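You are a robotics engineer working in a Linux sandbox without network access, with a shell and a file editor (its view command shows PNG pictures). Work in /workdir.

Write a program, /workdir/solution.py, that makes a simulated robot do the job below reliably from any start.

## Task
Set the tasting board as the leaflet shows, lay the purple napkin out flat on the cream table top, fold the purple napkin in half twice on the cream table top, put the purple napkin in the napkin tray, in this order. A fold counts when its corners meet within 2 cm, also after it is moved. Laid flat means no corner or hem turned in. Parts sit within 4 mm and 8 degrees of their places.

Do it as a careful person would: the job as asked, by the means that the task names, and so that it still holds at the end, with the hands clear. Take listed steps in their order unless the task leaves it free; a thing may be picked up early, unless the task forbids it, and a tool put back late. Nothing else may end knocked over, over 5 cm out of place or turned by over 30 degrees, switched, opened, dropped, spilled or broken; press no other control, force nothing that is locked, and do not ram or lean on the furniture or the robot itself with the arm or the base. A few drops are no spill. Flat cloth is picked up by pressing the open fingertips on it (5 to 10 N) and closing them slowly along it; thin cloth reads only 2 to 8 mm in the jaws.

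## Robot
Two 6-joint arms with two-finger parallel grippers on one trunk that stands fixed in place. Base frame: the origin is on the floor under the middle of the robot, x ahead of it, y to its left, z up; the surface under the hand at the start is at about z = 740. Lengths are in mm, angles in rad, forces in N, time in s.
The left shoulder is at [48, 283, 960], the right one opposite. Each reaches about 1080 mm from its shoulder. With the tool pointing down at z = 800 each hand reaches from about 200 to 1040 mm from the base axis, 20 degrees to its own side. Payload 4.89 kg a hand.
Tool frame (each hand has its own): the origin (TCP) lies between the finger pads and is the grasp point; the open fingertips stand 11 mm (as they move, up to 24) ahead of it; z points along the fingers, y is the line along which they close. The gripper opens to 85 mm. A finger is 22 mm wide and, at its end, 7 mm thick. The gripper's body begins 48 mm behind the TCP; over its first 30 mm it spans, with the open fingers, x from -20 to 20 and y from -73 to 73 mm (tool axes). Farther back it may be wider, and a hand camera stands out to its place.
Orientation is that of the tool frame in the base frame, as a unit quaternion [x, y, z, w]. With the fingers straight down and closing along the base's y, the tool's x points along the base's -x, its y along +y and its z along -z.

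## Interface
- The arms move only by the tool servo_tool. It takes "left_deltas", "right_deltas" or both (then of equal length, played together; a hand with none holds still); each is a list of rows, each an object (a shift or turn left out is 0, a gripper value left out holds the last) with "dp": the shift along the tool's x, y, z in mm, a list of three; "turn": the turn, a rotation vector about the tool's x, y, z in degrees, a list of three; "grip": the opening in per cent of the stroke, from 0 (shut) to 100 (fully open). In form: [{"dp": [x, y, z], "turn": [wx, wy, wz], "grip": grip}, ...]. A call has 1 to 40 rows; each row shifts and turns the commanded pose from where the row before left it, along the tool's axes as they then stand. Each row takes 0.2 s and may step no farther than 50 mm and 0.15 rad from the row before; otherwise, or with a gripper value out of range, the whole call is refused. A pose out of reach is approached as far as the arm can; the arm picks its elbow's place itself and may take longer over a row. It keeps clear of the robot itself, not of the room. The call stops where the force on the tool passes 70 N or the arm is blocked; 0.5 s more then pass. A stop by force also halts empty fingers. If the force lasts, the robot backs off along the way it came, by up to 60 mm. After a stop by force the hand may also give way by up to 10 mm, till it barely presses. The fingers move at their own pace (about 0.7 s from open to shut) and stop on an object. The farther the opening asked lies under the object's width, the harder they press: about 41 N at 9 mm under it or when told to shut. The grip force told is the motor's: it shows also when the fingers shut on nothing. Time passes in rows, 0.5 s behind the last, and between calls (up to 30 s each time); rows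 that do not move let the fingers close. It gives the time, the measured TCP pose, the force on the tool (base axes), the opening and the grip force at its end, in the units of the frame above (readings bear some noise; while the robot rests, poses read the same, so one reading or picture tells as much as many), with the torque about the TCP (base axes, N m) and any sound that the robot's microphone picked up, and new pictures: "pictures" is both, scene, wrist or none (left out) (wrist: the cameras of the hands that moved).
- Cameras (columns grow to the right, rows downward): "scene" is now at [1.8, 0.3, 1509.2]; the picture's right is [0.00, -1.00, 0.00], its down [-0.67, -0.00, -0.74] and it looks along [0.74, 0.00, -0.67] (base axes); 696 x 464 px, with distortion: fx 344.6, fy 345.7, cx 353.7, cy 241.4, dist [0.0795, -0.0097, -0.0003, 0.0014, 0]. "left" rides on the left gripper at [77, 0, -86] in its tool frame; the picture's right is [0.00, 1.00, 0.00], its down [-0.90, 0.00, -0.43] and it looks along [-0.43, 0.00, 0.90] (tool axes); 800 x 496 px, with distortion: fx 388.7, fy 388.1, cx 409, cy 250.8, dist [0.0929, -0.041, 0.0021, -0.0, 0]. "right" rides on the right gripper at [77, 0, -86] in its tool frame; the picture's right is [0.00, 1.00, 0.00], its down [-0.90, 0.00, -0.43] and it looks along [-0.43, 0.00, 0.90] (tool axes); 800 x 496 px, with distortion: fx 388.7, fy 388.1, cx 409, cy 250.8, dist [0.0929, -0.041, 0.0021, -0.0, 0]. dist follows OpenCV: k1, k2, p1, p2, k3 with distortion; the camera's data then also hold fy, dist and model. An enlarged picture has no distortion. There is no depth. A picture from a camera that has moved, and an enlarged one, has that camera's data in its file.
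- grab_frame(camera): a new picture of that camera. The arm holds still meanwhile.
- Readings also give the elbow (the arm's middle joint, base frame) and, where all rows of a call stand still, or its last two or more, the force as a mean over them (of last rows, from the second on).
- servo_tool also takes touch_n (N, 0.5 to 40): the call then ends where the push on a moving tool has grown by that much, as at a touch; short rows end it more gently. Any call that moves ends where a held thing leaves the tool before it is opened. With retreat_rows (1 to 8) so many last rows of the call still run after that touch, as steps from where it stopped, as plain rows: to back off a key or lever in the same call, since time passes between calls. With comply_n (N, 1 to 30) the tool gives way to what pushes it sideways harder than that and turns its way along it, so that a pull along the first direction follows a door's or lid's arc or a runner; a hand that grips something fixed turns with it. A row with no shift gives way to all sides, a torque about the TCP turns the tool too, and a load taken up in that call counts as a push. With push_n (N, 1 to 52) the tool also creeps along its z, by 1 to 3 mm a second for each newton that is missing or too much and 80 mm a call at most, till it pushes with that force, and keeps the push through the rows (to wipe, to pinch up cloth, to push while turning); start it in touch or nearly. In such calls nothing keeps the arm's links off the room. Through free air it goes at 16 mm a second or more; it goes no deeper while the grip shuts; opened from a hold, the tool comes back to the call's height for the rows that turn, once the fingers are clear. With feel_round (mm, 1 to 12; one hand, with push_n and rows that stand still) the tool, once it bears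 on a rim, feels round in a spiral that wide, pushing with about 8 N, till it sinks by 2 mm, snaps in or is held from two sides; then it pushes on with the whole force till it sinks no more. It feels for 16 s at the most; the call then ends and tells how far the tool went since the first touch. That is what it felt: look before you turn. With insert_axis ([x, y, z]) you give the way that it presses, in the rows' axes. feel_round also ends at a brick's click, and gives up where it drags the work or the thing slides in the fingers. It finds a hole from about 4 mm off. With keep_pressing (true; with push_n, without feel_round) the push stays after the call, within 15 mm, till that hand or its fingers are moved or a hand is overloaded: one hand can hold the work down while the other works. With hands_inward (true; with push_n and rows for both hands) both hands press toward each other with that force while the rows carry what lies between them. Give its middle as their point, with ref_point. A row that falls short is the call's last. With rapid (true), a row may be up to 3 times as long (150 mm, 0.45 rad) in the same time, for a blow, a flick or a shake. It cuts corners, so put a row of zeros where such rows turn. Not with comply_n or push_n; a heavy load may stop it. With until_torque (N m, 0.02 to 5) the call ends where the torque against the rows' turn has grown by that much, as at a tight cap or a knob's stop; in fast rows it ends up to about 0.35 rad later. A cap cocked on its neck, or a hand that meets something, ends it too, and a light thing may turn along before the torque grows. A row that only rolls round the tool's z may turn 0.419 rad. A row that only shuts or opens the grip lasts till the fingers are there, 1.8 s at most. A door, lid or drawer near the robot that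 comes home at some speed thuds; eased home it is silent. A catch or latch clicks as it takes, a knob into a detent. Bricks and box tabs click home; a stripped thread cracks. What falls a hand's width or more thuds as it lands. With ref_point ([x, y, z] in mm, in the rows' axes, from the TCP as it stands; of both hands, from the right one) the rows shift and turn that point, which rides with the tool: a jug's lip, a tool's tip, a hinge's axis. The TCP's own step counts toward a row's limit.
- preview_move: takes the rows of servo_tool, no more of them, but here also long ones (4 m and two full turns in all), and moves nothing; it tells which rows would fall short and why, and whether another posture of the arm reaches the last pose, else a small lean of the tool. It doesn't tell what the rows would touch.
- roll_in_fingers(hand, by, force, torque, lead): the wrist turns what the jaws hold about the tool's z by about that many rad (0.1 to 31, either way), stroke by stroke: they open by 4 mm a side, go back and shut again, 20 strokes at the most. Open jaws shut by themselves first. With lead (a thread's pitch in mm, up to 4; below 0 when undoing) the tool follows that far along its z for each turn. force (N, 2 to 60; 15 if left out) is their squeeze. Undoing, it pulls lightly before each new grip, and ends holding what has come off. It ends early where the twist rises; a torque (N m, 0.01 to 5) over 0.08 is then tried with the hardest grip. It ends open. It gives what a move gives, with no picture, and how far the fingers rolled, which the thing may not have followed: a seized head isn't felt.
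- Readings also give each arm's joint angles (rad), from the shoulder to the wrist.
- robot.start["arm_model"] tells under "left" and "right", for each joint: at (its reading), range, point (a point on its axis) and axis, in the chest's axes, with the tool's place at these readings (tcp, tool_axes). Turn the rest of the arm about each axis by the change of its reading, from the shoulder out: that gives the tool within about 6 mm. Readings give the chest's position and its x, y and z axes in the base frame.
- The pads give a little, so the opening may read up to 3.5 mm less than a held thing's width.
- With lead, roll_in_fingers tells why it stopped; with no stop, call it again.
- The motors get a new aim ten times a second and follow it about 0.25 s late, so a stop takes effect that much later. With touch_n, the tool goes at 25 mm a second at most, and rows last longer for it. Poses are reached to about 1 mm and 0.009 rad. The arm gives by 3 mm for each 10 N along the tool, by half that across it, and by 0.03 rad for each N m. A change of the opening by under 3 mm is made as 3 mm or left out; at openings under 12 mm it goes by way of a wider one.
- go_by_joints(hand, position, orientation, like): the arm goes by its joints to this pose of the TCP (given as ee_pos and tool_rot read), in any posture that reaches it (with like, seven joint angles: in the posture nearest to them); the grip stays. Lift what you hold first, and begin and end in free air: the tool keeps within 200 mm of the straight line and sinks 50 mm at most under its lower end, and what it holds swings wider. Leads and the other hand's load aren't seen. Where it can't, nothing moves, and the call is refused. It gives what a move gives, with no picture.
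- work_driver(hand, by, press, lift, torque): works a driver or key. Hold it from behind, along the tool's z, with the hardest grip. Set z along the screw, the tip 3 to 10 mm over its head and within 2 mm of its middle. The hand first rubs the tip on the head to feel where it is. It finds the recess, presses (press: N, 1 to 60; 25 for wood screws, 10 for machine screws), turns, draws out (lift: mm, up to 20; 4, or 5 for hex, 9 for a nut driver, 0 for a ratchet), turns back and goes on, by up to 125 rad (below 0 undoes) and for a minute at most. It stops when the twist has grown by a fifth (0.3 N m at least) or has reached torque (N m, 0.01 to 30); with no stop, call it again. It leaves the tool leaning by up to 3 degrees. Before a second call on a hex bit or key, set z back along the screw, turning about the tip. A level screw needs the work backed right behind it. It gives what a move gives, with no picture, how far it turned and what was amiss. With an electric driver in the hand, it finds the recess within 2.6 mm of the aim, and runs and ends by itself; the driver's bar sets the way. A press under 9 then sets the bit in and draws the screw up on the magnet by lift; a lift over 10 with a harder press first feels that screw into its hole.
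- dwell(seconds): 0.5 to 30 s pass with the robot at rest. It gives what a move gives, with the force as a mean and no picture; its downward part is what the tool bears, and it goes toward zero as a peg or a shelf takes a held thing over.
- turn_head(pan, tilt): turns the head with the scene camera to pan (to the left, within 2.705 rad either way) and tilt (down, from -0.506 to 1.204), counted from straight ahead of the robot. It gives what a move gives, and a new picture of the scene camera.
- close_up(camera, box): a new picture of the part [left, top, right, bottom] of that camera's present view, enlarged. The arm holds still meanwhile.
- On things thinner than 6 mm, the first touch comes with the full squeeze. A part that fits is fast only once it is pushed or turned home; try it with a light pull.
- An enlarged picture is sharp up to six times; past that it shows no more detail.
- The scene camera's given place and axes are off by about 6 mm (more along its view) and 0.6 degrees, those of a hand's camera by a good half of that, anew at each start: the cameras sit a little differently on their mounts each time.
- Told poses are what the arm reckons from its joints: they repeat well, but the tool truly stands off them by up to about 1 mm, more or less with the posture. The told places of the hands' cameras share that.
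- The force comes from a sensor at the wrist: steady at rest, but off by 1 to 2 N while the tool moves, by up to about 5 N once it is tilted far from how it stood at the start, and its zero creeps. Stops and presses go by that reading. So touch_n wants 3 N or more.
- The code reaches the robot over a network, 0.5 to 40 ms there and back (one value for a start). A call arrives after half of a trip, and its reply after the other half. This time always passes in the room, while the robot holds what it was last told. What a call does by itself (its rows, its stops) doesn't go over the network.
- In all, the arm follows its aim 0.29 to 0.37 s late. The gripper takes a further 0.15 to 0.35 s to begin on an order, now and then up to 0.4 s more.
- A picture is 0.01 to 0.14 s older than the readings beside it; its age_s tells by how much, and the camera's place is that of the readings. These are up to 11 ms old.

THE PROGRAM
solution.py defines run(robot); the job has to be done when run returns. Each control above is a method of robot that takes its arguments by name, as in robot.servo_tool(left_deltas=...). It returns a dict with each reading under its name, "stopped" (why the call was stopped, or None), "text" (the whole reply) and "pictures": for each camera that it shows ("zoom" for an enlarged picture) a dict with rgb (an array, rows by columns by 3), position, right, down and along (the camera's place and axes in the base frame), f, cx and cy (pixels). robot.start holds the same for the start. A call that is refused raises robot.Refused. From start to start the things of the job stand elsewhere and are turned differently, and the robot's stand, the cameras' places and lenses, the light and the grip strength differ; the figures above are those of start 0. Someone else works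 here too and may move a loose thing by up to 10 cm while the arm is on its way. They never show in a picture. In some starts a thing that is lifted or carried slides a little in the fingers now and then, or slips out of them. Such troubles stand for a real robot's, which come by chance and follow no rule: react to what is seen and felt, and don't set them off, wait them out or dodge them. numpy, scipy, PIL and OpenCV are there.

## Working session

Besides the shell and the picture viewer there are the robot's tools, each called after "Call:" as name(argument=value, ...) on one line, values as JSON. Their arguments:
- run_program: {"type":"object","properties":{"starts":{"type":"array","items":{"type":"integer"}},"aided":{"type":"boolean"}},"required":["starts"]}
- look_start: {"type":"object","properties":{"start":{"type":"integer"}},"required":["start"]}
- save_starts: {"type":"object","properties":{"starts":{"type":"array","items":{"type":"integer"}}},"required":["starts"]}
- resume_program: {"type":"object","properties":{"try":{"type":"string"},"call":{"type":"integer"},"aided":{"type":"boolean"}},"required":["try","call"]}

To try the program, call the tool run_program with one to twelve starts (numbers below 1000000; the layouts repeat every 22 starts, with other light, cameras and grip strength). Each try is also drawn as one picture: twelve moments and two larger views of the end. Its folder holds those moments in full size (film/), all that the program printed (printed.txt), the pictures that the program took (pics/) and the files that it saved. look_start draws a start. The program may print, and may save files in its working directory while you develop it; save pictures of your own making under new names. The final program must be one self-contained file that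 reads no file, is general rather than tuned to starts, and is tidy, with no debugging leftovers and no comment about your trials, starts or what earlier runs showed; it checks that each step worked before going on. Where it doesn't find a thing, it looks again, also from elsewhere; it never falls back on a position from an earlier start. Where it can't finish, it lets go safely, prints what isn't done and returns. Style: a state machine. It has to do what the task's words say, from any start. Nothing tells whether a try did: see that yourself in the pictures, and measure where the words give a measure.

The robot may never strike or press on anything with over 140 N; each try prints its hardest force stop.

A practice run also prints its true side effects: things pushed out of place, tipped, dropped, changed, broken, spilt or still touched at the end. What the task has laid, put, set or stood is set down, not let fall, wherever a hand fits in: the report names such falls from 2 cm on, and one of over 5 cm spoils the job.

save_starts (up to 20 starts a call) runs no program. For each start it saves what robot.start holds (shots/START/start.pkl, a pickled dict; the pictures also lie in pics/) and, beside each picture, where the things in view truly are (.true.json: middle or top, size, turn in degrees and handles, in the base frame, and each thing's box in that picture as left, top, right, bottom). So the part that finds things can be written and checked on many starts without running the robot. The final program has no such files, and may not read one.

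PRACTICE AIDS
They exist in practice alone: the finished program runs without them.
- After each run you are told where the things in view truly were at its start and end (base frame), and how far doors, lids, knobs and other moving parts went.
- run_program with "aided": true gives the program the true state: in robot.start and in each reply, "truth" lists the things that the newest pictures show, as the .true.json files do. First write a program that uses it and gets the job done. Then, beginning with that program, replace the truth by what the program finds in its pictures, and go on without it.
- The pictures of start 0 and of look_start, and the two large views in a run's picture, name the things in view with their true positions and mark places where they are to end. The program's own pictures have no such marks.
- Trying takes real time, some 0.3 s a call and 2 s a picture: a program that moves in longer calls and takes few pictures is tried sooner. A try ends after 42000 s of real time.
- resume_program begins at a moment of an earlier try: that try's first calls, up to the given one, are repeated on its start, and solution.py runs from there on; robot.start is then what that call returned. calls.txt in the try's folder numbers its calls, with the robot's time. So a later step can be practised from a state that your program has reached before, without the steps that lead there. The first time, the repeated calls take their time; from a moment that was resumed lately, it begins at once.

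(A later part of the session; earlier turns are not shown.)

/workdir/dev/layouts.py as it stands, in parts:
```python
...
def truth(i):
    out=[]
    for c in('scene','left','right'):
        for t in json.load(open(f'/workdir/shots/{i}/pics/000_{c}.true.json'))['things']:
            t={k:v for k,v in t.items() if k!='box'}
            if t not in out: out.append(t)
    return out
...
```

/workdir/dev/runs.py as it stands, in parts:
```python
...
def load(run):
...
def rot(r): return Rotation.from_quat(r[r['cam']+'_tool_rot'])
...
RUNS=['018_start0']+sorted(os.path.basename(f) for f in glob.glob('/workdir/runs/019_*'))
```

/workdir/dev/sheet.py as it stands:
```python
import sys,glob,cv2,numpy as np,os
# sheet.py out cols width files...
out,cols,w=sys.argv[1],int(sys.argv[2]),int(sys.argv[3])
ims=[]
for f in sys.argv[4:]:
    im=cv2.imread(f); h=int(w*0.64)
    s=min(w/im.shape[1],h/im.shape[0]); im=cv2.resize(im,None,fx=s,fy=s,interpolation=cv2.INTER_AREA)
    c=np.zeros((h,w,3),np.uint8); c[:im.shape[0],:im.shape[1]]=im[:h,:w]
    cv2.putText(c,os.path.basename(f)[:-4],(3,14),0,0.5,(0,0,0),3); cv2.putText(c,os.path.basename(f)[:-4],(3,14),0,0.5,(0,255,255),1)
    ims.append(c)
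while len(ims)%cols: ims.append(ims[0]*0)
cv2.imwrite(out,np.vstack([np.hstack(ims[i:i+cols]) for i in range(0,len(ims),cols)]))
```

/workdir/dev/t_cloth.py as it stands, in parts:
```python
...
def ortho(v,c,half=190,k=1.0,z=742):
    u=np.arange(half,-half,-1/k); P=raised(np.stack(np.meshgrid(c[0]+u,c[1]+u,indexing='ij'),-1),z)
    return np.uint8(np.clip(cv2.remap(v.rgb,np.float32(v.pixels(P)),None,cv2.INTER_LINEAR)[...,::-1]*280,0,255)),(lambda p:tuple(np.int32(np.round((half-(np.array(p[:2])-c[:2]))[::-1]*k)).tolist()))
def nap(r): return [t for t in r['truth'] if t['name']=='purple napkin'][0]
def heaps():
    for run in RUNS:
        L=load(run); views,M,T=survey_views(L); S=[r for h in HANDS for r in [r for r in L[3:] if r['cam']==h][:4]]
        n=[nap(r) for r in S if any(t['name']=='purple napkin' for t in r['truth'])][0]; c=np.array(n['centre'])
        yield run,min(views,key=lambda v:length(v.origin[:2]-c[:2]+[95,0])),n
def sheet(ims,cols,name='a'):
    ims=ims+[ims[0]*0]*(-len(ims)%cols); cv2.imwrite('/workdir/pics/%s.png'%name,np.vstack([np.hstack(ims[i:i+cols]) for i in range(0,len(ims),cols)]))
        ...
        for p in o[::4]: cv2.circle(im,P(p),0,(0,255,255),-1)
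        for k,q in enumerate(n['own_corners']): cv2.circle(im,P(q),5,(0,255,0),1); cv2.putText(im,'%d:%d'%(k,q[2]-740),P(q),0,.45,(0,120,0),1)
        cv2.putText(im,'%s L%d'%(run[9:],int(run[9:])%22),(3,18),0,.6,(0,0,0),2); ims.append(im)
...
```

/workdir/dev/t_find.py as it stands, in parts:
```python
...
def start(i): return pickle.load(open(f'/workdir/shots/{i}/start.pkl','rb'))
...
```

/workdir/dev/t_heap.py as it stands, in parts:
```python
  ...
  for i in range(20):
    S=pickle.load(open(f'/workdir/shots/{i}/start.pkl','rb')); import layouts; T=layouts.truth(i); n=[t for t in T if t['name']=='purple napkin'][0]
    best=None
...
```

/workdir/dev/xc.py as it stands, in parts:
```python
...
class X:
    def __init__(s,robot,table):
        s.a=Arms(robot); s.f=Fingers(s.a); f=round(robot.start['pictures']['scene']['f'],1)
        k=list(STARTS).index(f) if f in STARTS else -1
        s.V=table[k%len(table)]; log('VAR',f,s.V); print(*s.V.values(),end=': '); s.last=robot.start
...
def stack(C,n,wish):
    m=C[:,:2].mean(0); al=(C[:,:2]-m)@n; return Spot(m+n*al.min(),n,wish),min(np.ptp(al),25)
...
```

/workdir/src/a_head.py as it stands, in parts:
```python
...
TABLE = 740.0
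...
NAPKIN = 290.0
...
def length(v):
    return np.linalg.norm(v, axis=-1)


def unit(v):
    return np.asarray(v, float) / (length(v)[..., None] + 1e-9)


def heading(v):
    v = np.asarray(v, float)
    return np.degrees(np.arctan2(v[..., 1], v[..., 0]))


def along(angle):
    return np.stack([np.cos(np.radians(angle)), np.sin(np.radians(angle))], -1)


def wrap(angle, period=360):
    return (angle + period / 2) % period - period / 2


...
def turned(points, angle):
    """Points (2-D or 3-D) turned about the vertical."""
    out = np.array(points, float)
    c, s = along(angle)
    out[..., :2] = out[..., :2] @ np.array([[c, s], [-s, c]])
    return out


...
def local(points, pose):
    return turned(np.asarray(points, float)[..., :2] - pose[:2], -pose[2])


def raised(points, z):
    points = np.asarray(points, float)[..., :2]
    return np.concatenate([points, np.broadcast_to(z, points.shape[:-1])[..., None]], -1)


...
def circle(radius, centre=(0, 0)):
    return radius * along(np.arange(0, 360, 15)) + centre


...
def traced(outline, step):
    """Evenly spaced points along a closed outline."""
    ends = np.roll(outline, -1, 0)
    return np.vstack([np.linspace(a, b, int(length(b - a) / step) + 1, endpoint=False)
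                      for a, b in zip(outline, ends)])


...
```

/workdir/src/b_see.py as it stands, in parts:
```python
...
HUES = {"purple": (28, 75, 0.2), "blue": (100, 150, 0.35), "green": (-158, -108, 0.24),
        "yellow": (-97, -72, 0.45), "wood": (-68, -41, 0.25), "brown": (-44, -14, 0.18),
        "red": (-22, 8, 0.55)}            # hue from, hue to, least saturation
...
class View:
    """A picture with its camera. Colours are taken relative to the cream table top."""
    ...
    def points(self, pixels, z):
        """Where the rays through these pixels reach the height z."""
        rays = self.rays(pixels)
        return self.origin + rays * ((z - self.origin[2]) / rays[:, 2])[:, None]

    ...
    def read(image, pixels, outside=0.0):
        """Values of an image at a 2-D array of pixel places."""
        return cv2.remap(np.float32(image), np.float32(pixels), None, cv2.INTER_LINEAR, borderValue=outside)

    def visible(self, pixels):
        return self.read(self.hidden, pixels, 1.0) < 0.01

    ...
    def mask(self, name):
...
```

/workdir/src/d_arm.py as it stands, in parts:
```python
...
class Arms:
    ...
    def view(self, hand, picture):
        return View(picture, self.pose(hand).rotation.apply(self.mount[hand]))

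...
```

```bash
cd /workdir; cat > src/c_look.py <<'E'


# ------------------------------------------------------------------ seeing the napkin

class Sheet(namedtuple("Sheet", "corners lack bulge")):
    """A four-sided outline. Its corners run far left, near left, near right, far right.

    lack is the most by which the cloth falls short of a corner, bulge how far it strays from a side.
    """

    @property
    def centre(self):
        return self.corners.mean(0)

    @property
    def near(self):
        return self.corners[1:3]

    @property
    def far(self):
        return self.corners[[0, 3]]

    @property
    def depths(self):
        return length(self.far - self.near)

    @property
    def widths(self):
        return length(self.corners[[0, 1]] - self.corners[[3, 2]])

    def misfit(self, depth, width):
        return abs(np.r_[self.depths - depth, self.widths - width]).max()


def table_front(view, guess, y):
    """The x of the table's front edge beside this y, or None."""
    xs = guess + np.arange(-24, 24, 0.5)
    pixels = view.pixels(raised(np.stack(np.meshgrid(xs, y + np.arange(-300, 301, 5)), -1), TABLE))
    light = view.read(view.light, pixels, np.nan)
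    rise = light[:, 8:] - light[:, :-8]
    clear = (rise.max(1) > 0.15) & (light[:, -1] > 0.6) & (view.read(view.mask("purple"), pixels).max(1) == 0)
    if clear.sum() < 8:
        return None
    weights = np.maximum(rise[clear] - 0.6 * rise[clear].max(1)[:, None], 0)
    return np.median(weights @ xs[4:-4] / weights.sum(1))


def cloth_outline(view, around, z=TABLE + 2):
    """The outline of the purple cloth on the level z, anticlockwise in steps of 1 mm, or None."""
    steps = np.arange(-330.0, 330.0)
    grid = np.stack(np.meshgrid(steps, steps, indexing="ij"), -1) + around[:2]
    tint = view.saturation * (along(view.hue) @ along(np.mean(HUES["purple"][:2])))
    purple = view.mask("purple")
    if purple.sum() < 300:
        return None
    inside = view.read(cv2.dilate(np.uint8(purple), np.ones((5, 5))) * tint, view.pixels(raised(grid, z)))
    inside = cv2.morphologyEx(np.uint8(inside > 0.4 * np.median(tint[purple])), cv2.MORPH_CLOSE, np.ones((3, 3)))
    contours = cv2.findContours(inside, cv2.RETR_EXTERNAL, cv2.CHAIN_APPROX_NONE)[0]
    cells = max(contours, key=cv2.contourArea, default=np.zeros((1, 1, 2), np.int32))[:, 0]
    if cv2.contourArea(cells) < 5000:
        return None
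    outline = grid[cells[:, 1], cells[:, 0]]
    outline = np.mean([np.roll(outline, shift, 0) for shift in range(-2, 3)], 0)
    way = np.r_[0, np.cumsum(length(np.diff(outline, axis=0)))]
    outline = np.stack([np.interp(np.arange(0, way[-1]), way, part) for part in outline.T], 1)
    return outline if cv2.contourArea(np.float32(outline), oriented=True) > 0 else outline[::-1]


def straight_part(points):
    """Middle, direction and greatest deviation of the line through points."""
    middle = points.mean(0)
    direction = np.linalg.svd(points - middle, full_matrices=False)[2][0]
    direction *= np.sign(direction @ (points[-1] - points[0]))
    return middle, direction, abs((points - middle) @ turned(direction, 90)).max()


def crossing(first, second):
    """Where two lines, each a point and a direction, meet."""
    steps = np.linalg.lstsq(np.c_[first[1], -second[1]], second[0] - first[0], rcond=None)[0]
    return first[0] + steps[0] * first[1]


def four_sided(outline):
    yaw = wrap(cv2.minAreaRect(np.float32(outline))[2], 90)
    rings = [np.roll(outline, -np.argmax(outline @ diagonal), 0) for diagonal in along(yaw + np.arange(45, 360, 90))]
    corners = np.array([crossing(straight_part(ring[-85:-22]), straight_part(ring[22:85])) for ring in rings])
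    corners = np.clip(corners, outline.min(0) - 100, outline.max(0) + 100)
    away = length(outline[:, None] - corners)
    strays = length(outline[::3, None] - traced(corners, 2)).min(1)
    return Sheet(corners, away.min(0).max(), strays[away[::3].min(1) > 22].max(initial=0))


def near_hem(outline):
    """The stretch of the outline, from left to right, that looks most like a whole hem facing the robot."""
    bends = wrap(heading(np.roll(outline, -12, 0) - outline) - heading(outline - np.roll(outline, 12, 0)))
    tips = np.flatnonzero((bends > 18) & (bends == np.max([np.roll(bends, i) for i in range(-10, 11)], 0)))
    options = [(-np.inf, np.roll(outline, 100 - outline[:, 0].argmin(), 0)[:200])]
    for first, last in permutations(tips, 2):
        steps = (first + np.arange((last - first) % len(outline) + 1)) % len(outline)
        arc = outline[steps]
        if 90 < len(arc) < NAPKIN + 35 and length(arc[-1] - arc[0]) > 80:
            hull = np.int32(np.sort(cv2.convexHull(np.float32(arc), returnPoints=False).ravel()))
            hull = np.unique(np.r_[0, hull, len(arc) - 1])
            dent = max(((arc[a:b + 1] - arc[a]) @ turned(unit(arc[b] - arc[a]), 90)).max() for a, b in zip(hull, hull[1:]))
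            options.append((min(len(arc), NAPKIN) + np.minimum(bends[[first, last]], 80).sum()
                            - 7 * max(dent - 8, 0) - 0.5 * max(bends[steps[15:-15]].max() - 50, 0)
                            + 170 * unit(arc[0] - arc[-1])[1], arc))
    return max(options, key=lambda option: option[0])[1]


def inward(outline, tip):
    """The way from a tip of the outline into the cloth."""
    ring = np.roll(outline, -length(outline - tip).argmin(), 0)
    return turned(unit(ring[14] - ring[-14]), 90)
E
cd dev; cat > t_hem.py <<'E'
from t_cloth import *
import layouts
ims=[]
def tile(v,n,name):
    c=np.array(n['centre']); im,P=ortho(v,c-[15,0,0],155,.9); o=cloth_outline(v,c); arc=near_hem(o)
    for p in arc[::3]: cv2.circle(im,P(p),1,(0,200,255),-1)
    for p in arc[[0,-1]]: cv2.circle(im,P(p+13*inward(o,p)),5,(255,0,0),2)
    for k,q in enumerate(n['own_corners']): cv2.circle(im,P(q),4,(0,255,0),1)
    cv2.putText(im,'%s %d'%(name,len(arc)),(3,18),0,.6,(0,0,0),2); ims.append(im)
for run,v,n in heaps():
    tile(v,n,'L%d'%(int(run[9:])%22)); print(table_front(v,570,n['centre'][1]),v.origin)
for i in(5,9,11,13,16,17,19):
    S=pickle.load(open(f'/workdir/shots/{i}/start.pkl','rb')); n=[t for t in layouts.truth(i) if t['name']=='purple napkin'][0]
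    for cam in('left','scene'):
        v=View(S['pictures'][cam]); px=v.pixels(np.array(n['own_corners']))
        if (px>5).all() and (px<[795,490]).all() and v.visible(px[None]).all(): break
    tile(v,n,'s%d%s'%(i,cam[0]))
sheet(ims,7)
E
python3 t_hem.py
```

```text
568.734804825258 [ 592.6  -91.7 1147.6]
None [ 594.    87.9 1136.3]
569.5441779562987 [ 588.3   90.7 1140.2]
568.0076432153465 [ 591.3   91.7 1139.4]
None [ 593.7   93.  1141. ]
570.1839619891493 [ 590.7  -88.7 1141.2]
None [ 594.8   91.5 1144. ]
None [ 599.    88.5 1133.7]
None [ 595.4  -90.7 1145.5]
571.5358350749292 [ 591.4   91.9 1144.7]
570.9356316890835 [ 589.4   87.6 1138.3]
None [ 594.8  -92.9 1143.8]
None [ 593.    90.5 1132.8]
```

View /workdir/pics/a.png

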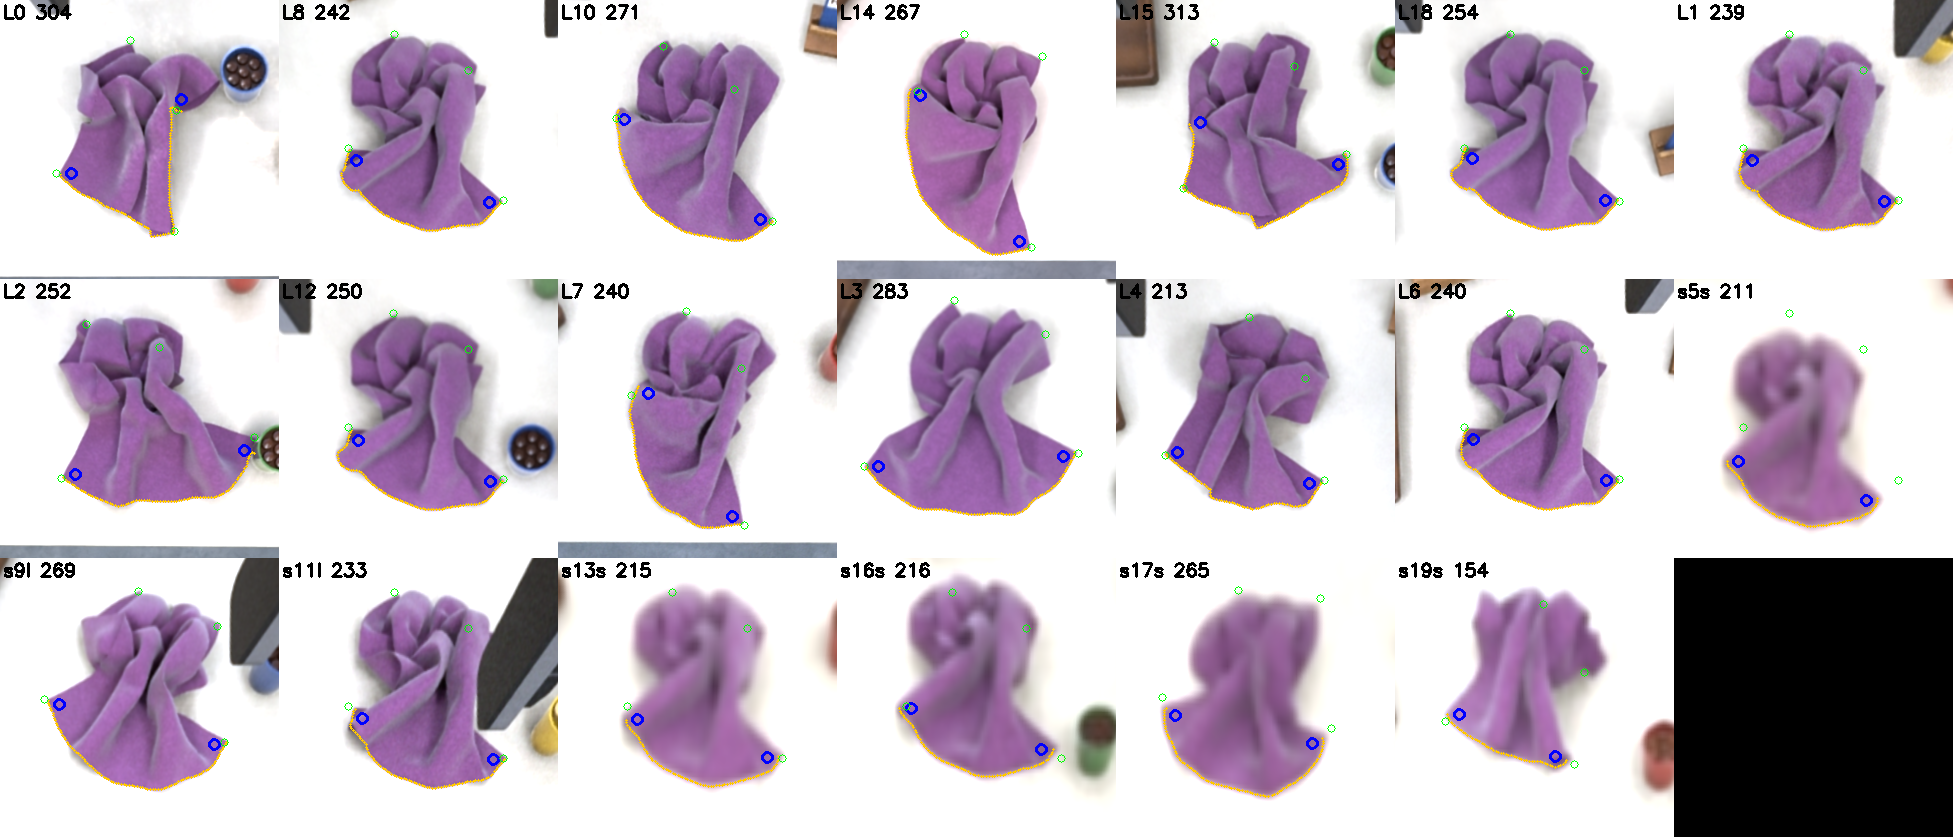

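```bash
cd /workdir; python3 - <<'E'
import re
s=open('src/c_look.py').read()
s=s.replace('''    rise = light[:, 8:] - light[:, :-8]
''','''    rise = np.nan_to_num(light[:, 8:] - light[:, :-8])
''')
s=s.replace('''    bends = wrap(heading(np.roll(outline, -12, 0) - outline) - heading(outline - np.roll(outline, 12, 0)))
''','''    bends, turns = (wrap(heading(np.roll(outline, -span, 0) - outline) - heading(outline - np.roll(outline, span, 0)))
                    for span in (12, 35))
''')
s=s.replace("- 0.5 * max(bends[steps[15:-15]].max() - 50, 0)","- 2.5 * max(turns[steps[40:-40]].max() - 65, 0)")
open('src/c_look.py','w').write(s)
E
cd dev; python3 t_hem.py | cut -c1-6 | tr '\n' ' '; python3 - <<'E'
import cv2
im=cv2.imread('/workdir/pics/a.png'); cv2.imwrite('/workdir/pics/a.png',cv2.resize(im,None,fx=.6,fy=.6,interpolation=cv2.INTER_AREA))
E
grep -h "SIGN\|CUP short" ../runs/019_start{24,94,118,142,168}/log.txt | cut -c1-330 | head -40
```

```text
568.63 570.11 569.55 568.00 571.05 570.36 570.64 570.99 568.77 571.33 570.99 570.41 570.50 SIGN short 0.1
SIGN short 0.5
SIGN short -0.6
SIGN short 9.4
SIGN felt [-3.  -1.3  2.4] nt since the first touch: [-3.5, -1.6, -7.1]
CUP short 8.9
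CUP short -0.08
CUP short 0.0
CUP short 0.3
SIGN short 16.0
SIGN felt [ 0.8  5.2 10.1] irst touch: [1.6, 4.0, -5.7]
SIGN short -0.4
SIGN short 13.0
SIGN felt [ 0.9  0.2 12.1] ight_elbow: [220.9, -466.0, 1350.1]
SIGN short -0.8
CUP short 0.4
CUP short 0.4
SIGN short -0.5
SIGN short 8.8
SIGN felt [ 0.5  0.6 -1. ] elbow: [347.1, -463.9, 1269.9]
SIGN short -0.6
SIGN short 9.3
SIGN felt [-1.4  1.6 -1. ] ce the first touch: [-1.2, 1.7, -10.0]
CUP short 0.1
CUP short 0.8
CUP short 0.0
CUP short 0.5
SIGN short 4.3
SIGN felt [0.3 0.1 3.4] 
SIGN short 7.9
SIGN felt [ 0.6  1.8 -0.9] _elbow: [230.9, -462.0, 1347.1]
SIGN short 16.8
SIGN felt [-0.1 -0.4 16. ] right_elbow: [223.0, -434.9, 1352.1]
SIGN short 14.4
SIGN felt [ 0.4 -1.6  4.5] nt since the first touch: [0.4, -1.5, -9.9]
CUP short -0.3
CUP short 0.5
CUP short 0.3
CUP short 0.0
SIGN short 9.5
```

View /workdir/pics/a.png

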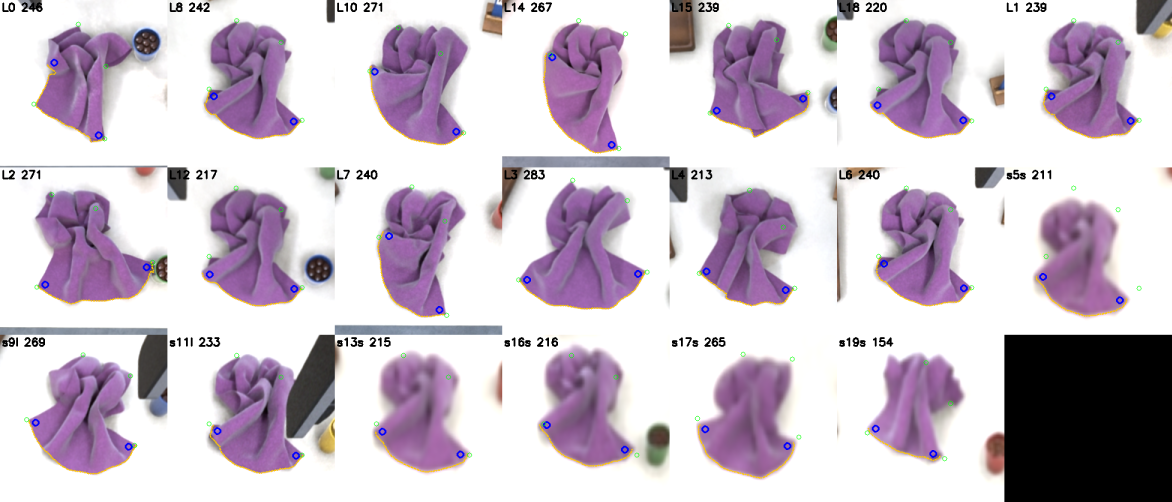

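```bash
cd /workdir; python3 - <<'E'
s=open('src/c_look.py').read()
s=s.replace("- 2.5 * max(turns[steps[40:-40]].max() - 65, 0)","- 3.5 * max(turns[steps[55:-55]].max(initial=0) - 62, 0)")
s=s.replace("- 7 * max(dent - 8, 0)","- 7 * max(dent - 7, 0)")
open('src/c_look.py','w').write(s)
E
cd dev; python3 t_hem.py >/dev/null; python3 - <<'E'
import cv2
im=cv2.imread('/workdir/pics/a.png'); cv2.imwrite('/workdir/pics/a.png',cv2.resize(im,None,fx=.6,fy=.6,interpolation=cv2.INTER_AREA))
E
grep -B7 -A3 "SIGN felt" ../runs/019_start142/log.txt | cut -c1-200 | head -60; grep -h "stopped\|left the\|STATE lost" ../runs/019_*/log.txt | cut -c1-220 | head
```

```text
 #64 t113.9 w348 r[821.2, -128.1, 878.1] F[-0.4, 0.3, 0.6] w5.0 g35 
 #65 t118.9 w368 r[610.3, -513.5, 878.1] F[-0.5, -0.1, 0.5] w5.0 g34 
 #66 t119.7 w374 r[610.5, -513.4, 878.3] F[-0.2, 0.0, 0.2] w5.0 g34 pictures 
 #67 t121.1 w380 r[608.4, -512.7, 821.5] F[0.4, 0.9, 2.6] w5.0 g34 
 #68 t123.1 w388 r[608.9, -512.6, 812.3] F[1.0, 1.0, 1.8] w5.0 g34 touch_n stopped in row 7 (right hand): the force on the tool changed by as muc
SIGN short 4.3
 #69 t140.2 w477 r[609.1, -512.3, 811.4] F[-2.6, -4.4, 8.0] w5.0 g34 push_n feel_round insert_axis 
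SIGN felt [0.3 0.1 3.4] 
right_elbow: [228.0, -485.0, 1345.0]
right joints allow a turn about the tool's z of: [1.745, -4.189]
the right tool went since the first touch: [0.3, 0.2, -0.9]
--
 #78 t156.2 w534 r[807.7, -185.6, 849.3] F[0.5, 0.6, -0.4] w5.0 g34 
 #79 t161.2 w556 r[609.0, -438.0, 849.9] F[-0.2, 0.3, 0.0] w5.0 g34 
 #80 t162.0 w561 r[608.8, -437.9, 849.6] F[-0.6, -0.1, -0.1] w5.0 g34 pictures 
 #81 t163.0 w566 r[607.2, -440.5, 822.2] F[-0.4, 0.3, 0.3] w5.0 g35 
 #82 t164.6 w573 r[607.9, -439.6, 815.9] F[-0.7, 0.7, 0.4] w5.0 g34 touch_n stopped in row 5 (right hand): the force on the tool changed by as muc
SIGN short 7.9
 #83 t182.4 w663 r[608.1, -437.7, 807.1] F[1.5, -2.1, 8.1] w5.0 g34 push_n feel_round insert_axis 
SIGN felt [ 0.6  1.8 -0.9] _elbow: [230.9, -462.0, 1347.1]
right joints allow a turn about the tool's z of: [1.745, -4.189]
the right tool went since the first touch: [0.3, 1.8, -0.3]
chest position: [-0.2, 0.1, 959.9]
--
 #93 t203.7 w739 r[610.3, -365.6, 877.5] F[-0.1, 0.0, 0.4] w5.0 g34 
 #94 t204.4 w745 r[610.3, -365.8, 877.2] F[-0.4, 0.0, 0.2] w5.0 g34 pictures 
 #95 t205.9 w751 r[606.2, -362.9, 824.7] F[0.1, -1.8, 8.6] w5.0 g34 
 #96 t206.7 w754 r[606.4, -362.8, 824.7] F[0.4, -2.6, 13.3] w5.0 g34 
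 #97 t207.7 w759 r[607.0, -362.9, 824.8] F[-0.1, -0.1, 2.1] w5.0 g34 touch_n stopped in row 3 (right hand): the force on the tool changed by as muc
SIGN short 16.8
 #98 t224.9 w838 r[605.7, -362.3, 824.0] F[2.5, -2.8, 7.3] w5.3 g35 push_n feel_round insert_axis 
SIGN felt [-0.1 -0.4 16. ] right_elbow: [223.0, -434.9, 1352.1]
right joints allow a turn about the tool's z of: [1.571, -4.363]
the right tool went since the first touch: [-0.9, 0.1, -0.9]
chest position: [-0.2, -0.0, 959.9]
--
 #107 t242.2 w881 r[830.2, -68.6, 850.2] F[-0.7, 0.7, 0.6] w5.0 g34 
 #108 t247.2 w897 r[605.3, -287.7, 849.8] F[-0.1, 1.2, -0.1] w5.0 g34 
 #109 t248.0 w900 r[605.7, -287.4, 850.1] F[-0.1, 1.2, -0.4] w5.0 g34 pictures 
 #110 t249.1 w904 r[604.6, -286.3, 822.4] F[-0.5, 0.2, 2.6] w5.0 g34 
 #111 t250.1 w907 r[604.6, -286.3, 822.4] F[0.0, 0.5, 0.7] w5.0 g34 touch_n stopped in row 2 (right hand): the force on the tool changed by as muc
SIGN short 14.4
 #112 t254.9 w924 r[605.0, -287.8, 812.5] F[-0.7, 0.4, 1.3] w5.0 g34 push_n feel_round insert_axis stopped in row 2 (right hand): it sank and bears again, or is held fro
SIGN felt [ 0.4 -1.6  4.5] nt since the first touch: [0.4, -1.5, -9.9]
chest position: [-0.1, -0.0, 959.9]
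chest axes: [[1.0, 0.0, 0.0], [0.0, 1.0, 0.0], [0.0, 0.0, 1.0]]
head pan, tilt: [0.122, 0.761]
 #40 t72.9 w214 r[733.0, -449.3, 779.4] F[-0.8, -0.5, -2.2] w29.6 g21 touch_n stopped in row 7 (right hand): the force on the tool changed by as muc
 #55 t98.9 w305 r[785.8, -337.8, 807.5] F[0.2, 0.3, 1.0] w4.8 g18 touch_n stopped in row 8 (right hand): the force on the tool changed by as muc
 #68 t121.1 w382 r[786.8, -412.0, 816.8] F[0.4, 0.5, 0.1] w4.8 g18 touch_n stopped in row 4 (right hand): the force on the tool changed by as muc
 #82 t164.1 w563 r[788.0, -487.1, 807.4] F[0.4, 0.2, 1.1] w4.8 g18 touch_n stopped in row 8 (right hand): the force on the tool changed by as muc
 #95 t188.5 w650 r[787.1, -561.7, 817.3] F[0.3, 0.2, 1.2] w4.8 g19 touch_n stopped in row 5 (right hand): the force on the tool changed by as muc
 #96 t194.1 w678 r[786.0, -560.0, 807.0] F[0.7, 0.3, 1.8] w4.8 g18 push_n feel_round insert_axis stopped in row 2 (right hand): it sank and bears again, or is held fro
stopped in row 2 (right hand): it sank and bears again, or is held from two sides; the commanded pose is now the measured one
 #133 t259.0 w872 r[742.5, -336.9, 797.1] F[0.4, 0.4, 0.9] w47.2 g20 touch_n stopped in row 8 (right hand): the force on the tool changed by as muc
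 #195 t364.5 w1106 r[741.8, -411.1, 797.8] F[0.1, -0.3, 0.9] w46.8 g19 touch_n stopped in row 8 (right hand): the force on the tool changed by as muc
 #232 t429.8 w1242 r[741.9, -485.8, 797.0] F[0.6, -0.4, 1.1] w46.8 g20 touch_n stopped in row 8 (right hand): the force on the tool changed by as muc
```

View /workdir/pics/a.png

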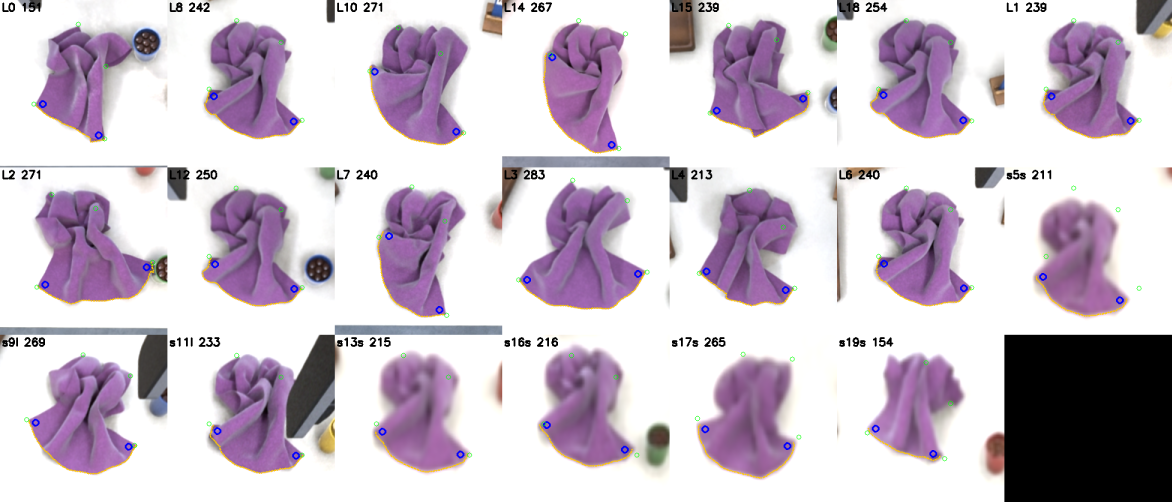

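```bash
cd /workdir/dev; python3 - <<'E'
from runs import *
import re
for run in RUNS:
    L=load(run); T=[r for r in L if r.get('truth')][-1]['truth']; 
    best=None
    for r in L[::-1]:
        T=r.get('truth') or []
        if any(t['name']=='tasting board' for t in T) and sum(t['name']=='name sign' for t in T)>=3: break
    B=[np.r_[t['centre'][:2],t['yaw']] for t in T if t['name']=='tasting board'][0]
    log=open('/workdir/runs/'+run+'/log.txt').read()
    sh=re.findall(r'SIGN short (\S+)(?:\n.*\nSIGN felt \[(.*?)\])?',log)
    print(run[9:],[(a,b.split()[-1]) if b else a for a,b in sh],'cups',re.findall(r'CUP short (\S+)',log))
    print('    ',*['%s%s z%d t%d'%(t['name'][5],local(t['centre'],B).round().astype(int),t['foot_top_z'][0]-752,t['tilt']) for t in T if t['name'] in('name sign','tasting cup') and (abs(t['foot_top_z'][0]-752)>0 or t['tilt']>1)])
E
grep -n "STATE\|left\b.*tool\|held" ../runs/019_start94/log.txt | cut -c1-200 | head -40
```

```text
0 [('10.9', '0.5'), ('9.7', '-0.5'), '0.6', ('9.4', '-0.6')] cups ['-0.1', '0.0', '0.1', '0.1']
    
118 ['-0.5', ('8.8', '-1.'), '-0.6', ('9.3', '-1.')] cups ['0.1', '0.8', '0.0', '0.5']
    
142 [('4.3', '3.4'), ('7.9', '-0.9'), ('16.8', '16.'), ('14.4', '4.5')] cups ['-0.3', '0.5', '0.3', '0.0']
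     s[-109   36] z0 t8
168 [('9.5', '-0.5'), ('9.7', '-0.1'), '0.8', ('10.2', '0.4')] cups ['8.5', '-0.8', '0.2', '0.1']
    
191 [('13.2', '3.2'), '-0.2', ('14.1', '13.6'), ('9.2', '-0.7')] cups ['-0.6', '-0.3', '0.2', '-0.5']
     s[-38  29] z0 t8
216 ['0.0', '-3.6', ('9.5', '2.2'), ('9.6', '4.6')] cups ['-0.4', '0.8', '-0.5', '-0.2']
     s[-31  34] z0 t15 s[38 32] z0 t18 s[110  31] z0 t16
221 ['-0.8', '-0.1', ('9.6', '-0.4'), ('9.0', '-0.8')] cups ['0.2', '0.2', '0.1', '0.3']
    
24 ['0.1', '0.5', '-0.6', ('9.4', '2.4')] cups ['8.9', '-0.08', '0.0', '0.3']
     s[110  34] z0 t18
254 [('9.9', '0.'), '-0.4', ('10.0', '0.'), ('9.9', '-0.1')] cups ['0.0', '0.1', '0.1', '0.0']
    
271 [('9.8', '-0.2'), '-0.8', ('9.5', '-0.5'), ('9.0', '-0.1')] cups ['8.7', '0.2', '0.1', '-0.37']
    
47 [('10.5', '0.6'), '-0.4', '0.4', '-0.3'] cups ['0.1', '5.6', '0.4', '9.7']
    
70 [('10.2', '3.7'), '-0.2', '-0.5', ('9.9', '3.4')] cups ['-0.1', '0.7', '-0.1', '-0.5']
     s[-110   34] z0 t17 s[108  33] z0 t16
94 [('16.0', '10.1'), '-0.4', ('13.0', '12.1'), '-0.8'] cups ['0.4', '0.4']
     n[ -44 -172] z-25 t85 n[288 -73] z-12 t0
1:STATE survey
23:STATE read_leaflet
31:STATE next_on_board
32:STATE clear_place
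44:STATE clear_place
45:STATE fetch_board
47:STATE slide_board
60:STATE fetch_board
75:STATE next_on_board
76:STATE set_sign
90: #70 t132.7 w443 r[609.8, -606.7, 818.1] F[-0.9, 0.6, 1.3] w4.7 g33 push_n feel_round insert_axis stopped in row 2 (right hand): it sank and bears again, or is held fro
95:stopped in row 2 (right hand): it sank and bears again, or is held from two sides; the commanded pose is now the measured one
98:STATE next_on_board
99:STATE set_sign
114:STATE next_on_board
115:STATE set_sign
137:STATE next_on_board
138:STATE set_sign
146: #107 t217.3 w785 r[808.6, -241.3, 832.1] F[0.2, 0.6, 0.7] w0.0 g26 stopped in row 2 (right hand): the held thing left the tool; the comma
147:STATE lost
150:STATE survey
171:STATE next_on_board
172:STATE set_sign
187:STATE next_on_board
188:STATE set_cup
196:STATE survey
217:STATE next_on_board
218:STATE set_cup
232:STATE next_on_board
233:STATE set_cup
247:STATE next_on_board
248:STATE set_cup
254: #195 t368.1 w1148 r[784.8, -478.4, 870.3] F[-0.1, -0.2, 0.3] w43.7 g0 stopped in row 6 (right hand): the held thing left the tool; the comma
255:STATE lost
258:STATE survey
279:STATE next_on_board
280:STATE set_cup
288:STATE survey
309:STATE next_on_board
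310:STATE set_cup
```

```bash
cd /workdir/dev; python3 - <<'E'
from runs import *
ims=[]
for run in ('019_start216','019_start142','019_start70'):
    L=load(run); S=[r for r in L if r['cam']=='right' and 3<r['right_grip_width']<7]
    for r in S:
        R=rot(r); T=r['truth']; tcp=np.array(r['right_ee_pos']); s=min([t for t in T if t['name']=='name sign'],key=lambda t:length(np.array(t['centre'])-tcp),default=None)
        print(run,r['n'],s and (R.inv().apply(np.array(s['centre'])-tcp),s['tilt']),r['right_grasp_force'])
    for r in S[1:3]:
        im=cv2.imread(r['file']+'.png')[90:440,230:590]; ims.append(cv2.resize(im,None,fx=1.4,fy=1.4,interpolation=cv2.INTER_CUBIC))
cv2.imwrite('/workdir/pics/a.png',np.vstack([np.hstack(ims[:3]),np.hstack(ims[3:])]))
E
grep -B3 -A1 "SIGN short" ../runs/019_start216/log.txt | cut -c1-150
```

```text
019_start216 79 (array([-0. , -0.6, 26.2]), 0) 18.4
019_start216 92 (array([ 1.6, -0.8, 40. ]), 0) 18.7
019_start216 106 (array([ 0.3, -0.7, 25.8]), 0) 18.4
019_start216 120 (array([ 0.1, -1.1, 26.3]), 1) 18.7
019_start142 66 (array([ 1.4, -0.5, 30.3]), 0) 33.7
019_start142 80 (array([ 2. , -0.8, 25.6]), 0) 34.4
019_start142 94 (array([ 0.7, -0.5, 43.2]), 0) 34.0
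019_start142 109 (array([ 0.6, -0.6, 31.1]), 1) 34.5
019_start70 90 (array([-0.7, -0.2, 26. ]), 0) 18.7
019_start70 104 (array([ 0. , -0.3, 25.6]), 0) 18.2
019_start70 117 (array([-0.5, -0.1, 25.5]), 0) 18.8
019_start70 130 (array([-0.1, -0. , 25.8]), 0) 18.9
 #79 t130.0 w409 r[676.7, -436.9, 878.2] F[0.1, 0.1, -0.2] w4.7 g18 pictures 
 #80 t131.5 w415 r[676.7, -437.4, 822.0] F[-0.3, 0.1, 0.6] w4.7 g19 
 #81 t133.8 w426 r[676.7, -437.5, 808.0] F[-0.6, 0.5, 0.9] w4.7 g19 touch_n stopped in row 8 (right hand): the force on the tool changed by as muc
SIGN short 0.0
 #82 t135.0 w430 r[676.8, -437.5, 808.0] F[-0.4, 0.5, 0.4] w23.9 g0 
--
 #93 t155.3 w507 r[677.3, -513.3, 828.9] F[-2.7, -1.7, 16.1] w5.2 g18 
 #94 t156.1 w511 r[677.1, -515.6, 821.6] F[-1.1, -7.4, 13.9] w4.7 g19 
 #95 t158.4 w522 r[676.7, -511.0, 804.4] F[1.9, -5.9, 14.7] w4.7 g19 touch_n 
SIGN short -3.6
 #96 t160.0 w529 r[676.6, -511.0, 804.3] F[0.0, 0.2, 0.3] w23.9 g0 
--
 #106 t180.1 w604 r[676.7, -587.2, 882.8] F[0.3, 0.1, 0.2] w4.7 g18 pictures 
 #107 t181.8 w612 r[676.0, -586.0, 821.4] F[-0.5, 0.5, -0.2] w4.7 g19 
 #108 t183.1 w618 r[676.0, -586.3, 817.5] F[-0.4, -0.2, 0.5] w4.7 g18 touch_n stopped in row 4 (right hand): the force on the tool changed by as muc
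SIGN short 9.5
 #109 t194.4 w678 r[680.2, -585.7, 810.2] F[-0.7, 0.1, 0.7] w4.7 g18 push_n feel_round insert_axis stopped in row 2 (right hand): it sank and bears ag
--
 #120 t215.8 w761 r[676.1, -661.2, 880.3] F[-0.4, 0.5, -0.8] w4.7 g19 pictures 
 #121 t217.3 w767 r[681.4, -661.6, 822.1] F[-0.3, -0.1, 0.1] w4.7 g19 
 #122 t218.7 w774 r[681.5, -661.4, 817.6] F[-0.1, 0.1, 0.8] w4.7 g19 touch_n stopped in row 4 (right hand): the force on the tool changed by as muc
SIGN short 9.6
 #123 t227.9 w824 r[678.5, -663.7, 812.6] F[-0.1, 0.1, 0.5] w5.2 g18 push_n feel_round insert_axis stopped in row 2 (right hand): it sank and bears ag
```

View /workdir/pics/a.png

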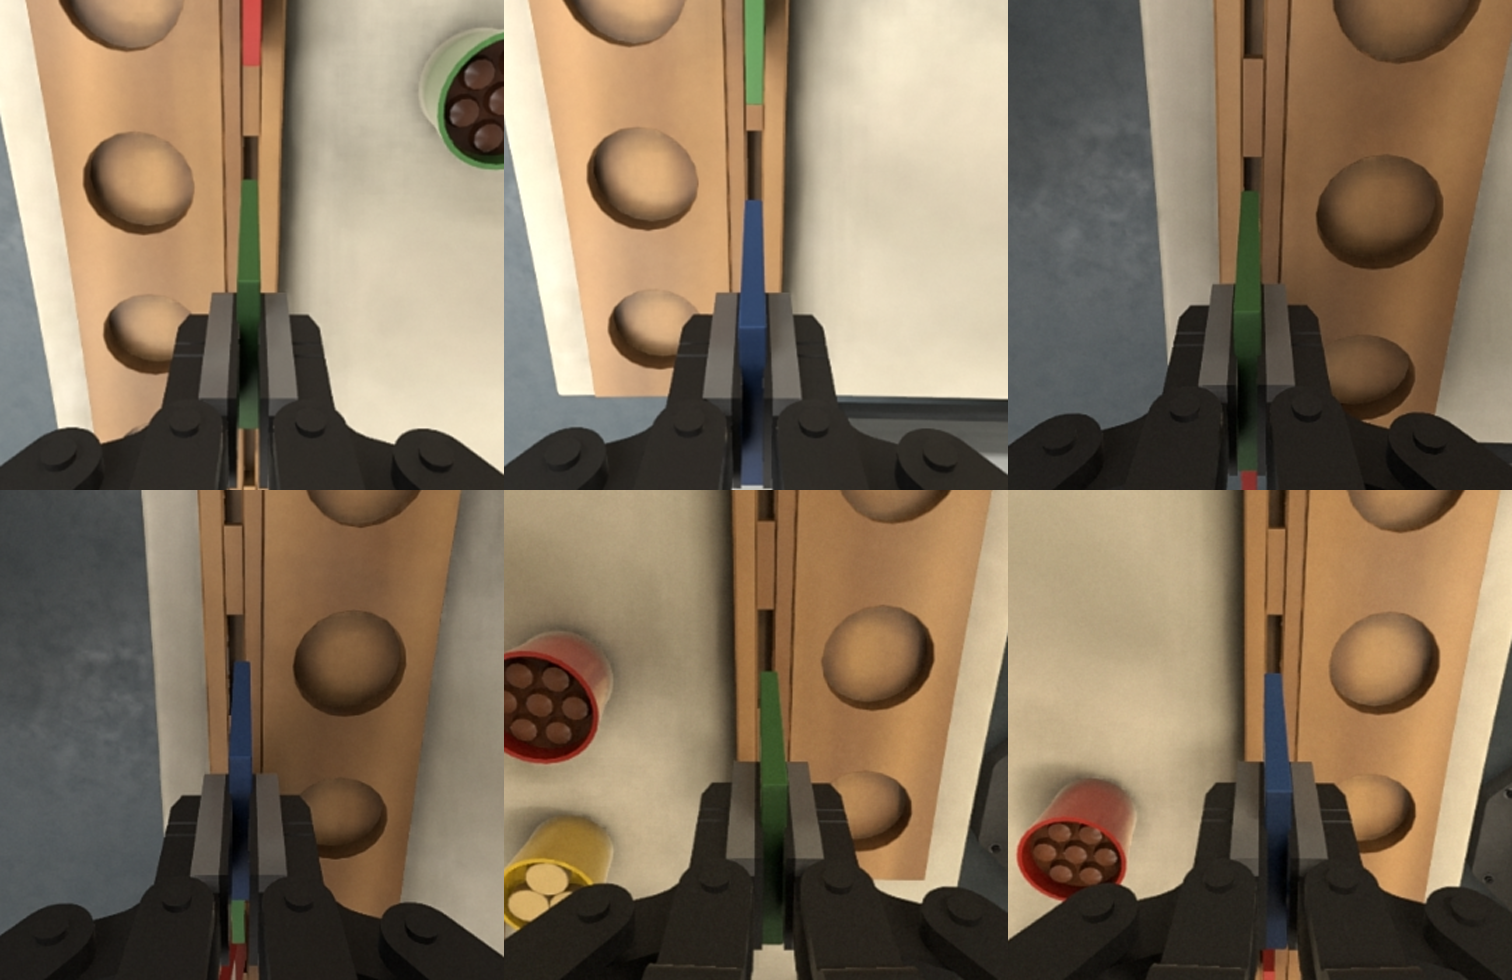

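```bash
cd /workdir/runs/019_start94; sed -n '143,149p;252,257p' log.txt | cut -c1-170; tail -5 log.txt | cut -c1-200; cat printed.txt | tail -3; cd ../../dev; python3 - <<'E'
from runs import *
L=load('019_start94'); fs=[]
for r in L:
    if r['cam']=='right' and (108<r['n']<130 or 196<r['n']<218): 
        fs.append(r['file']+'.png'); print(r['n'],[(t['name'][:6],I,t['tilt']) for t in r['truth'] for I in [t.get('centre')] if t['name'] in('name sign','tasting cup') and t['centre'][1]>-520 and t['centre'][0]>680])
import subprocess; subprocess.run(['python3','sheet.py','/workdir/pics/a.png','2','700',fs[0],fs[1],fs[-4],fs[-3]])
E
```

```text
 #104 t214.3 w772 r[819.5, -234.2, 803.8] F[0.2, 0.3, 0.3] w4.7 g33 
 #105 t215.6 w777 r[818.5, -234.0, 818.1] F[0.2, 0.4, -0.1] w4.7 g33 
 #106 t216.5 w781 r[818.4, -234.3, 832.3] F[0.3, -0.5, 0.5] w0.0 g26 
 #107 t217.3 w785 r[808.6, -241.3, 832.1] F[0.2, 0.6, 0.7] w0.0 g26 stopped in row 2 (right hand): the held thing left the tool; the comma
STATE lost
 #108 t218.8 w790 r[808.5, -241.4, 832.1] F[0.4, 0.4, 0.6] w49.9 g0 
 #109 t220.1 w794 r[808.6, -241.3, 872.3] F[0.1, 0.4, -0.6] w49.9 g0 
 #193 t364.6 w1140 r[784.6, -479.1, 784.9] F[0.1, -0.3, 1.4] w65.9 g0 touch_n 
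 #194 t366.3 w1144 r[784.7, -479.0, 785.2] F[-0.2, -0.8, 1.1] w46.8 g21 
 #195 t368.1 w1148 r[784.8, -478.4, 870.3] F[-0.1, -0.2, 0.3] w43.7 g0 stopped in row 6 (right hand): the held thing left the tool; the comma
STATE lost
 #196 t369.0 w1149 r[784.8, -478.4, 870.4] F[0.1, -0.2, 0.4] w50.3 g0 
 #197 t370.2 w1152 r[784.7, -478.5, 910.2] F[0.2, -0.3, 0.0] w50.3 g0 
 #415 t731.0 w2220 r[670.0, -90.1, 1053.6] F[0.9, -1.0, 0.3] w85.0 g0 pictures 
mount right None
STATE next_on_board
STATE set_cup
END 2220.74
Stopped: could not set the cups
121 [('tastin', [935.0, -286.0, 759.0], 0), ('tastin', [785.0, -479.0, 759.0], 0), ('tastin', [716.0, -212.0, 759.0], 0), ('name s', [822.0, -236.0, 778.0], 6)]
123 [('tastin', [935.0, -286.0, 759.0], 0), ('tastin', [785.0, -479.0, 759.0], 0), ('tastin', [716.0, -212.0, 759.0], 0), ('name s', [822.0, -236.0, 778.0], 6)]
125 [('tastin', [935.0, -286.0, 759.0], 0), ('tastin', [785.0, -479.0, 759.0], 0), ('tastin', [716.0, -212.0, 759.0], 0), ('name s', [822.0, -236.0, 778.0], 6)]
127 [('tastin', [935.0, -286.0, 759.0], 0), ('tastin', [785.0, -479.0, 759.0], 0), ('tastin', [716.0, -212.0, 759.0], 0), ('name s', [822.0, -236.0, 778.0], 6)]
129 [('tastin', [935.0, -286.0, 759.0], 0), ('tastin', [785.0, -479.0, 759.0], 0), ('tastin', [716.0, -212.0, 759.0], 0), ('name s', [822.0, -236.0, 778.0], 6)]
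209 [('tastin', [716.0, -212.0, 759.0], 0)]
211 [('tastin', [716.0, -212.0, 759.0], 0)]
213 [('tastin', [716.0, -212.0, 759.0], 0)]
215 [('tastin', [716.0, -212.0, 759.0], 0)]
217 [('tastin', [716.0, -212.0, 759.0], 0)]
```

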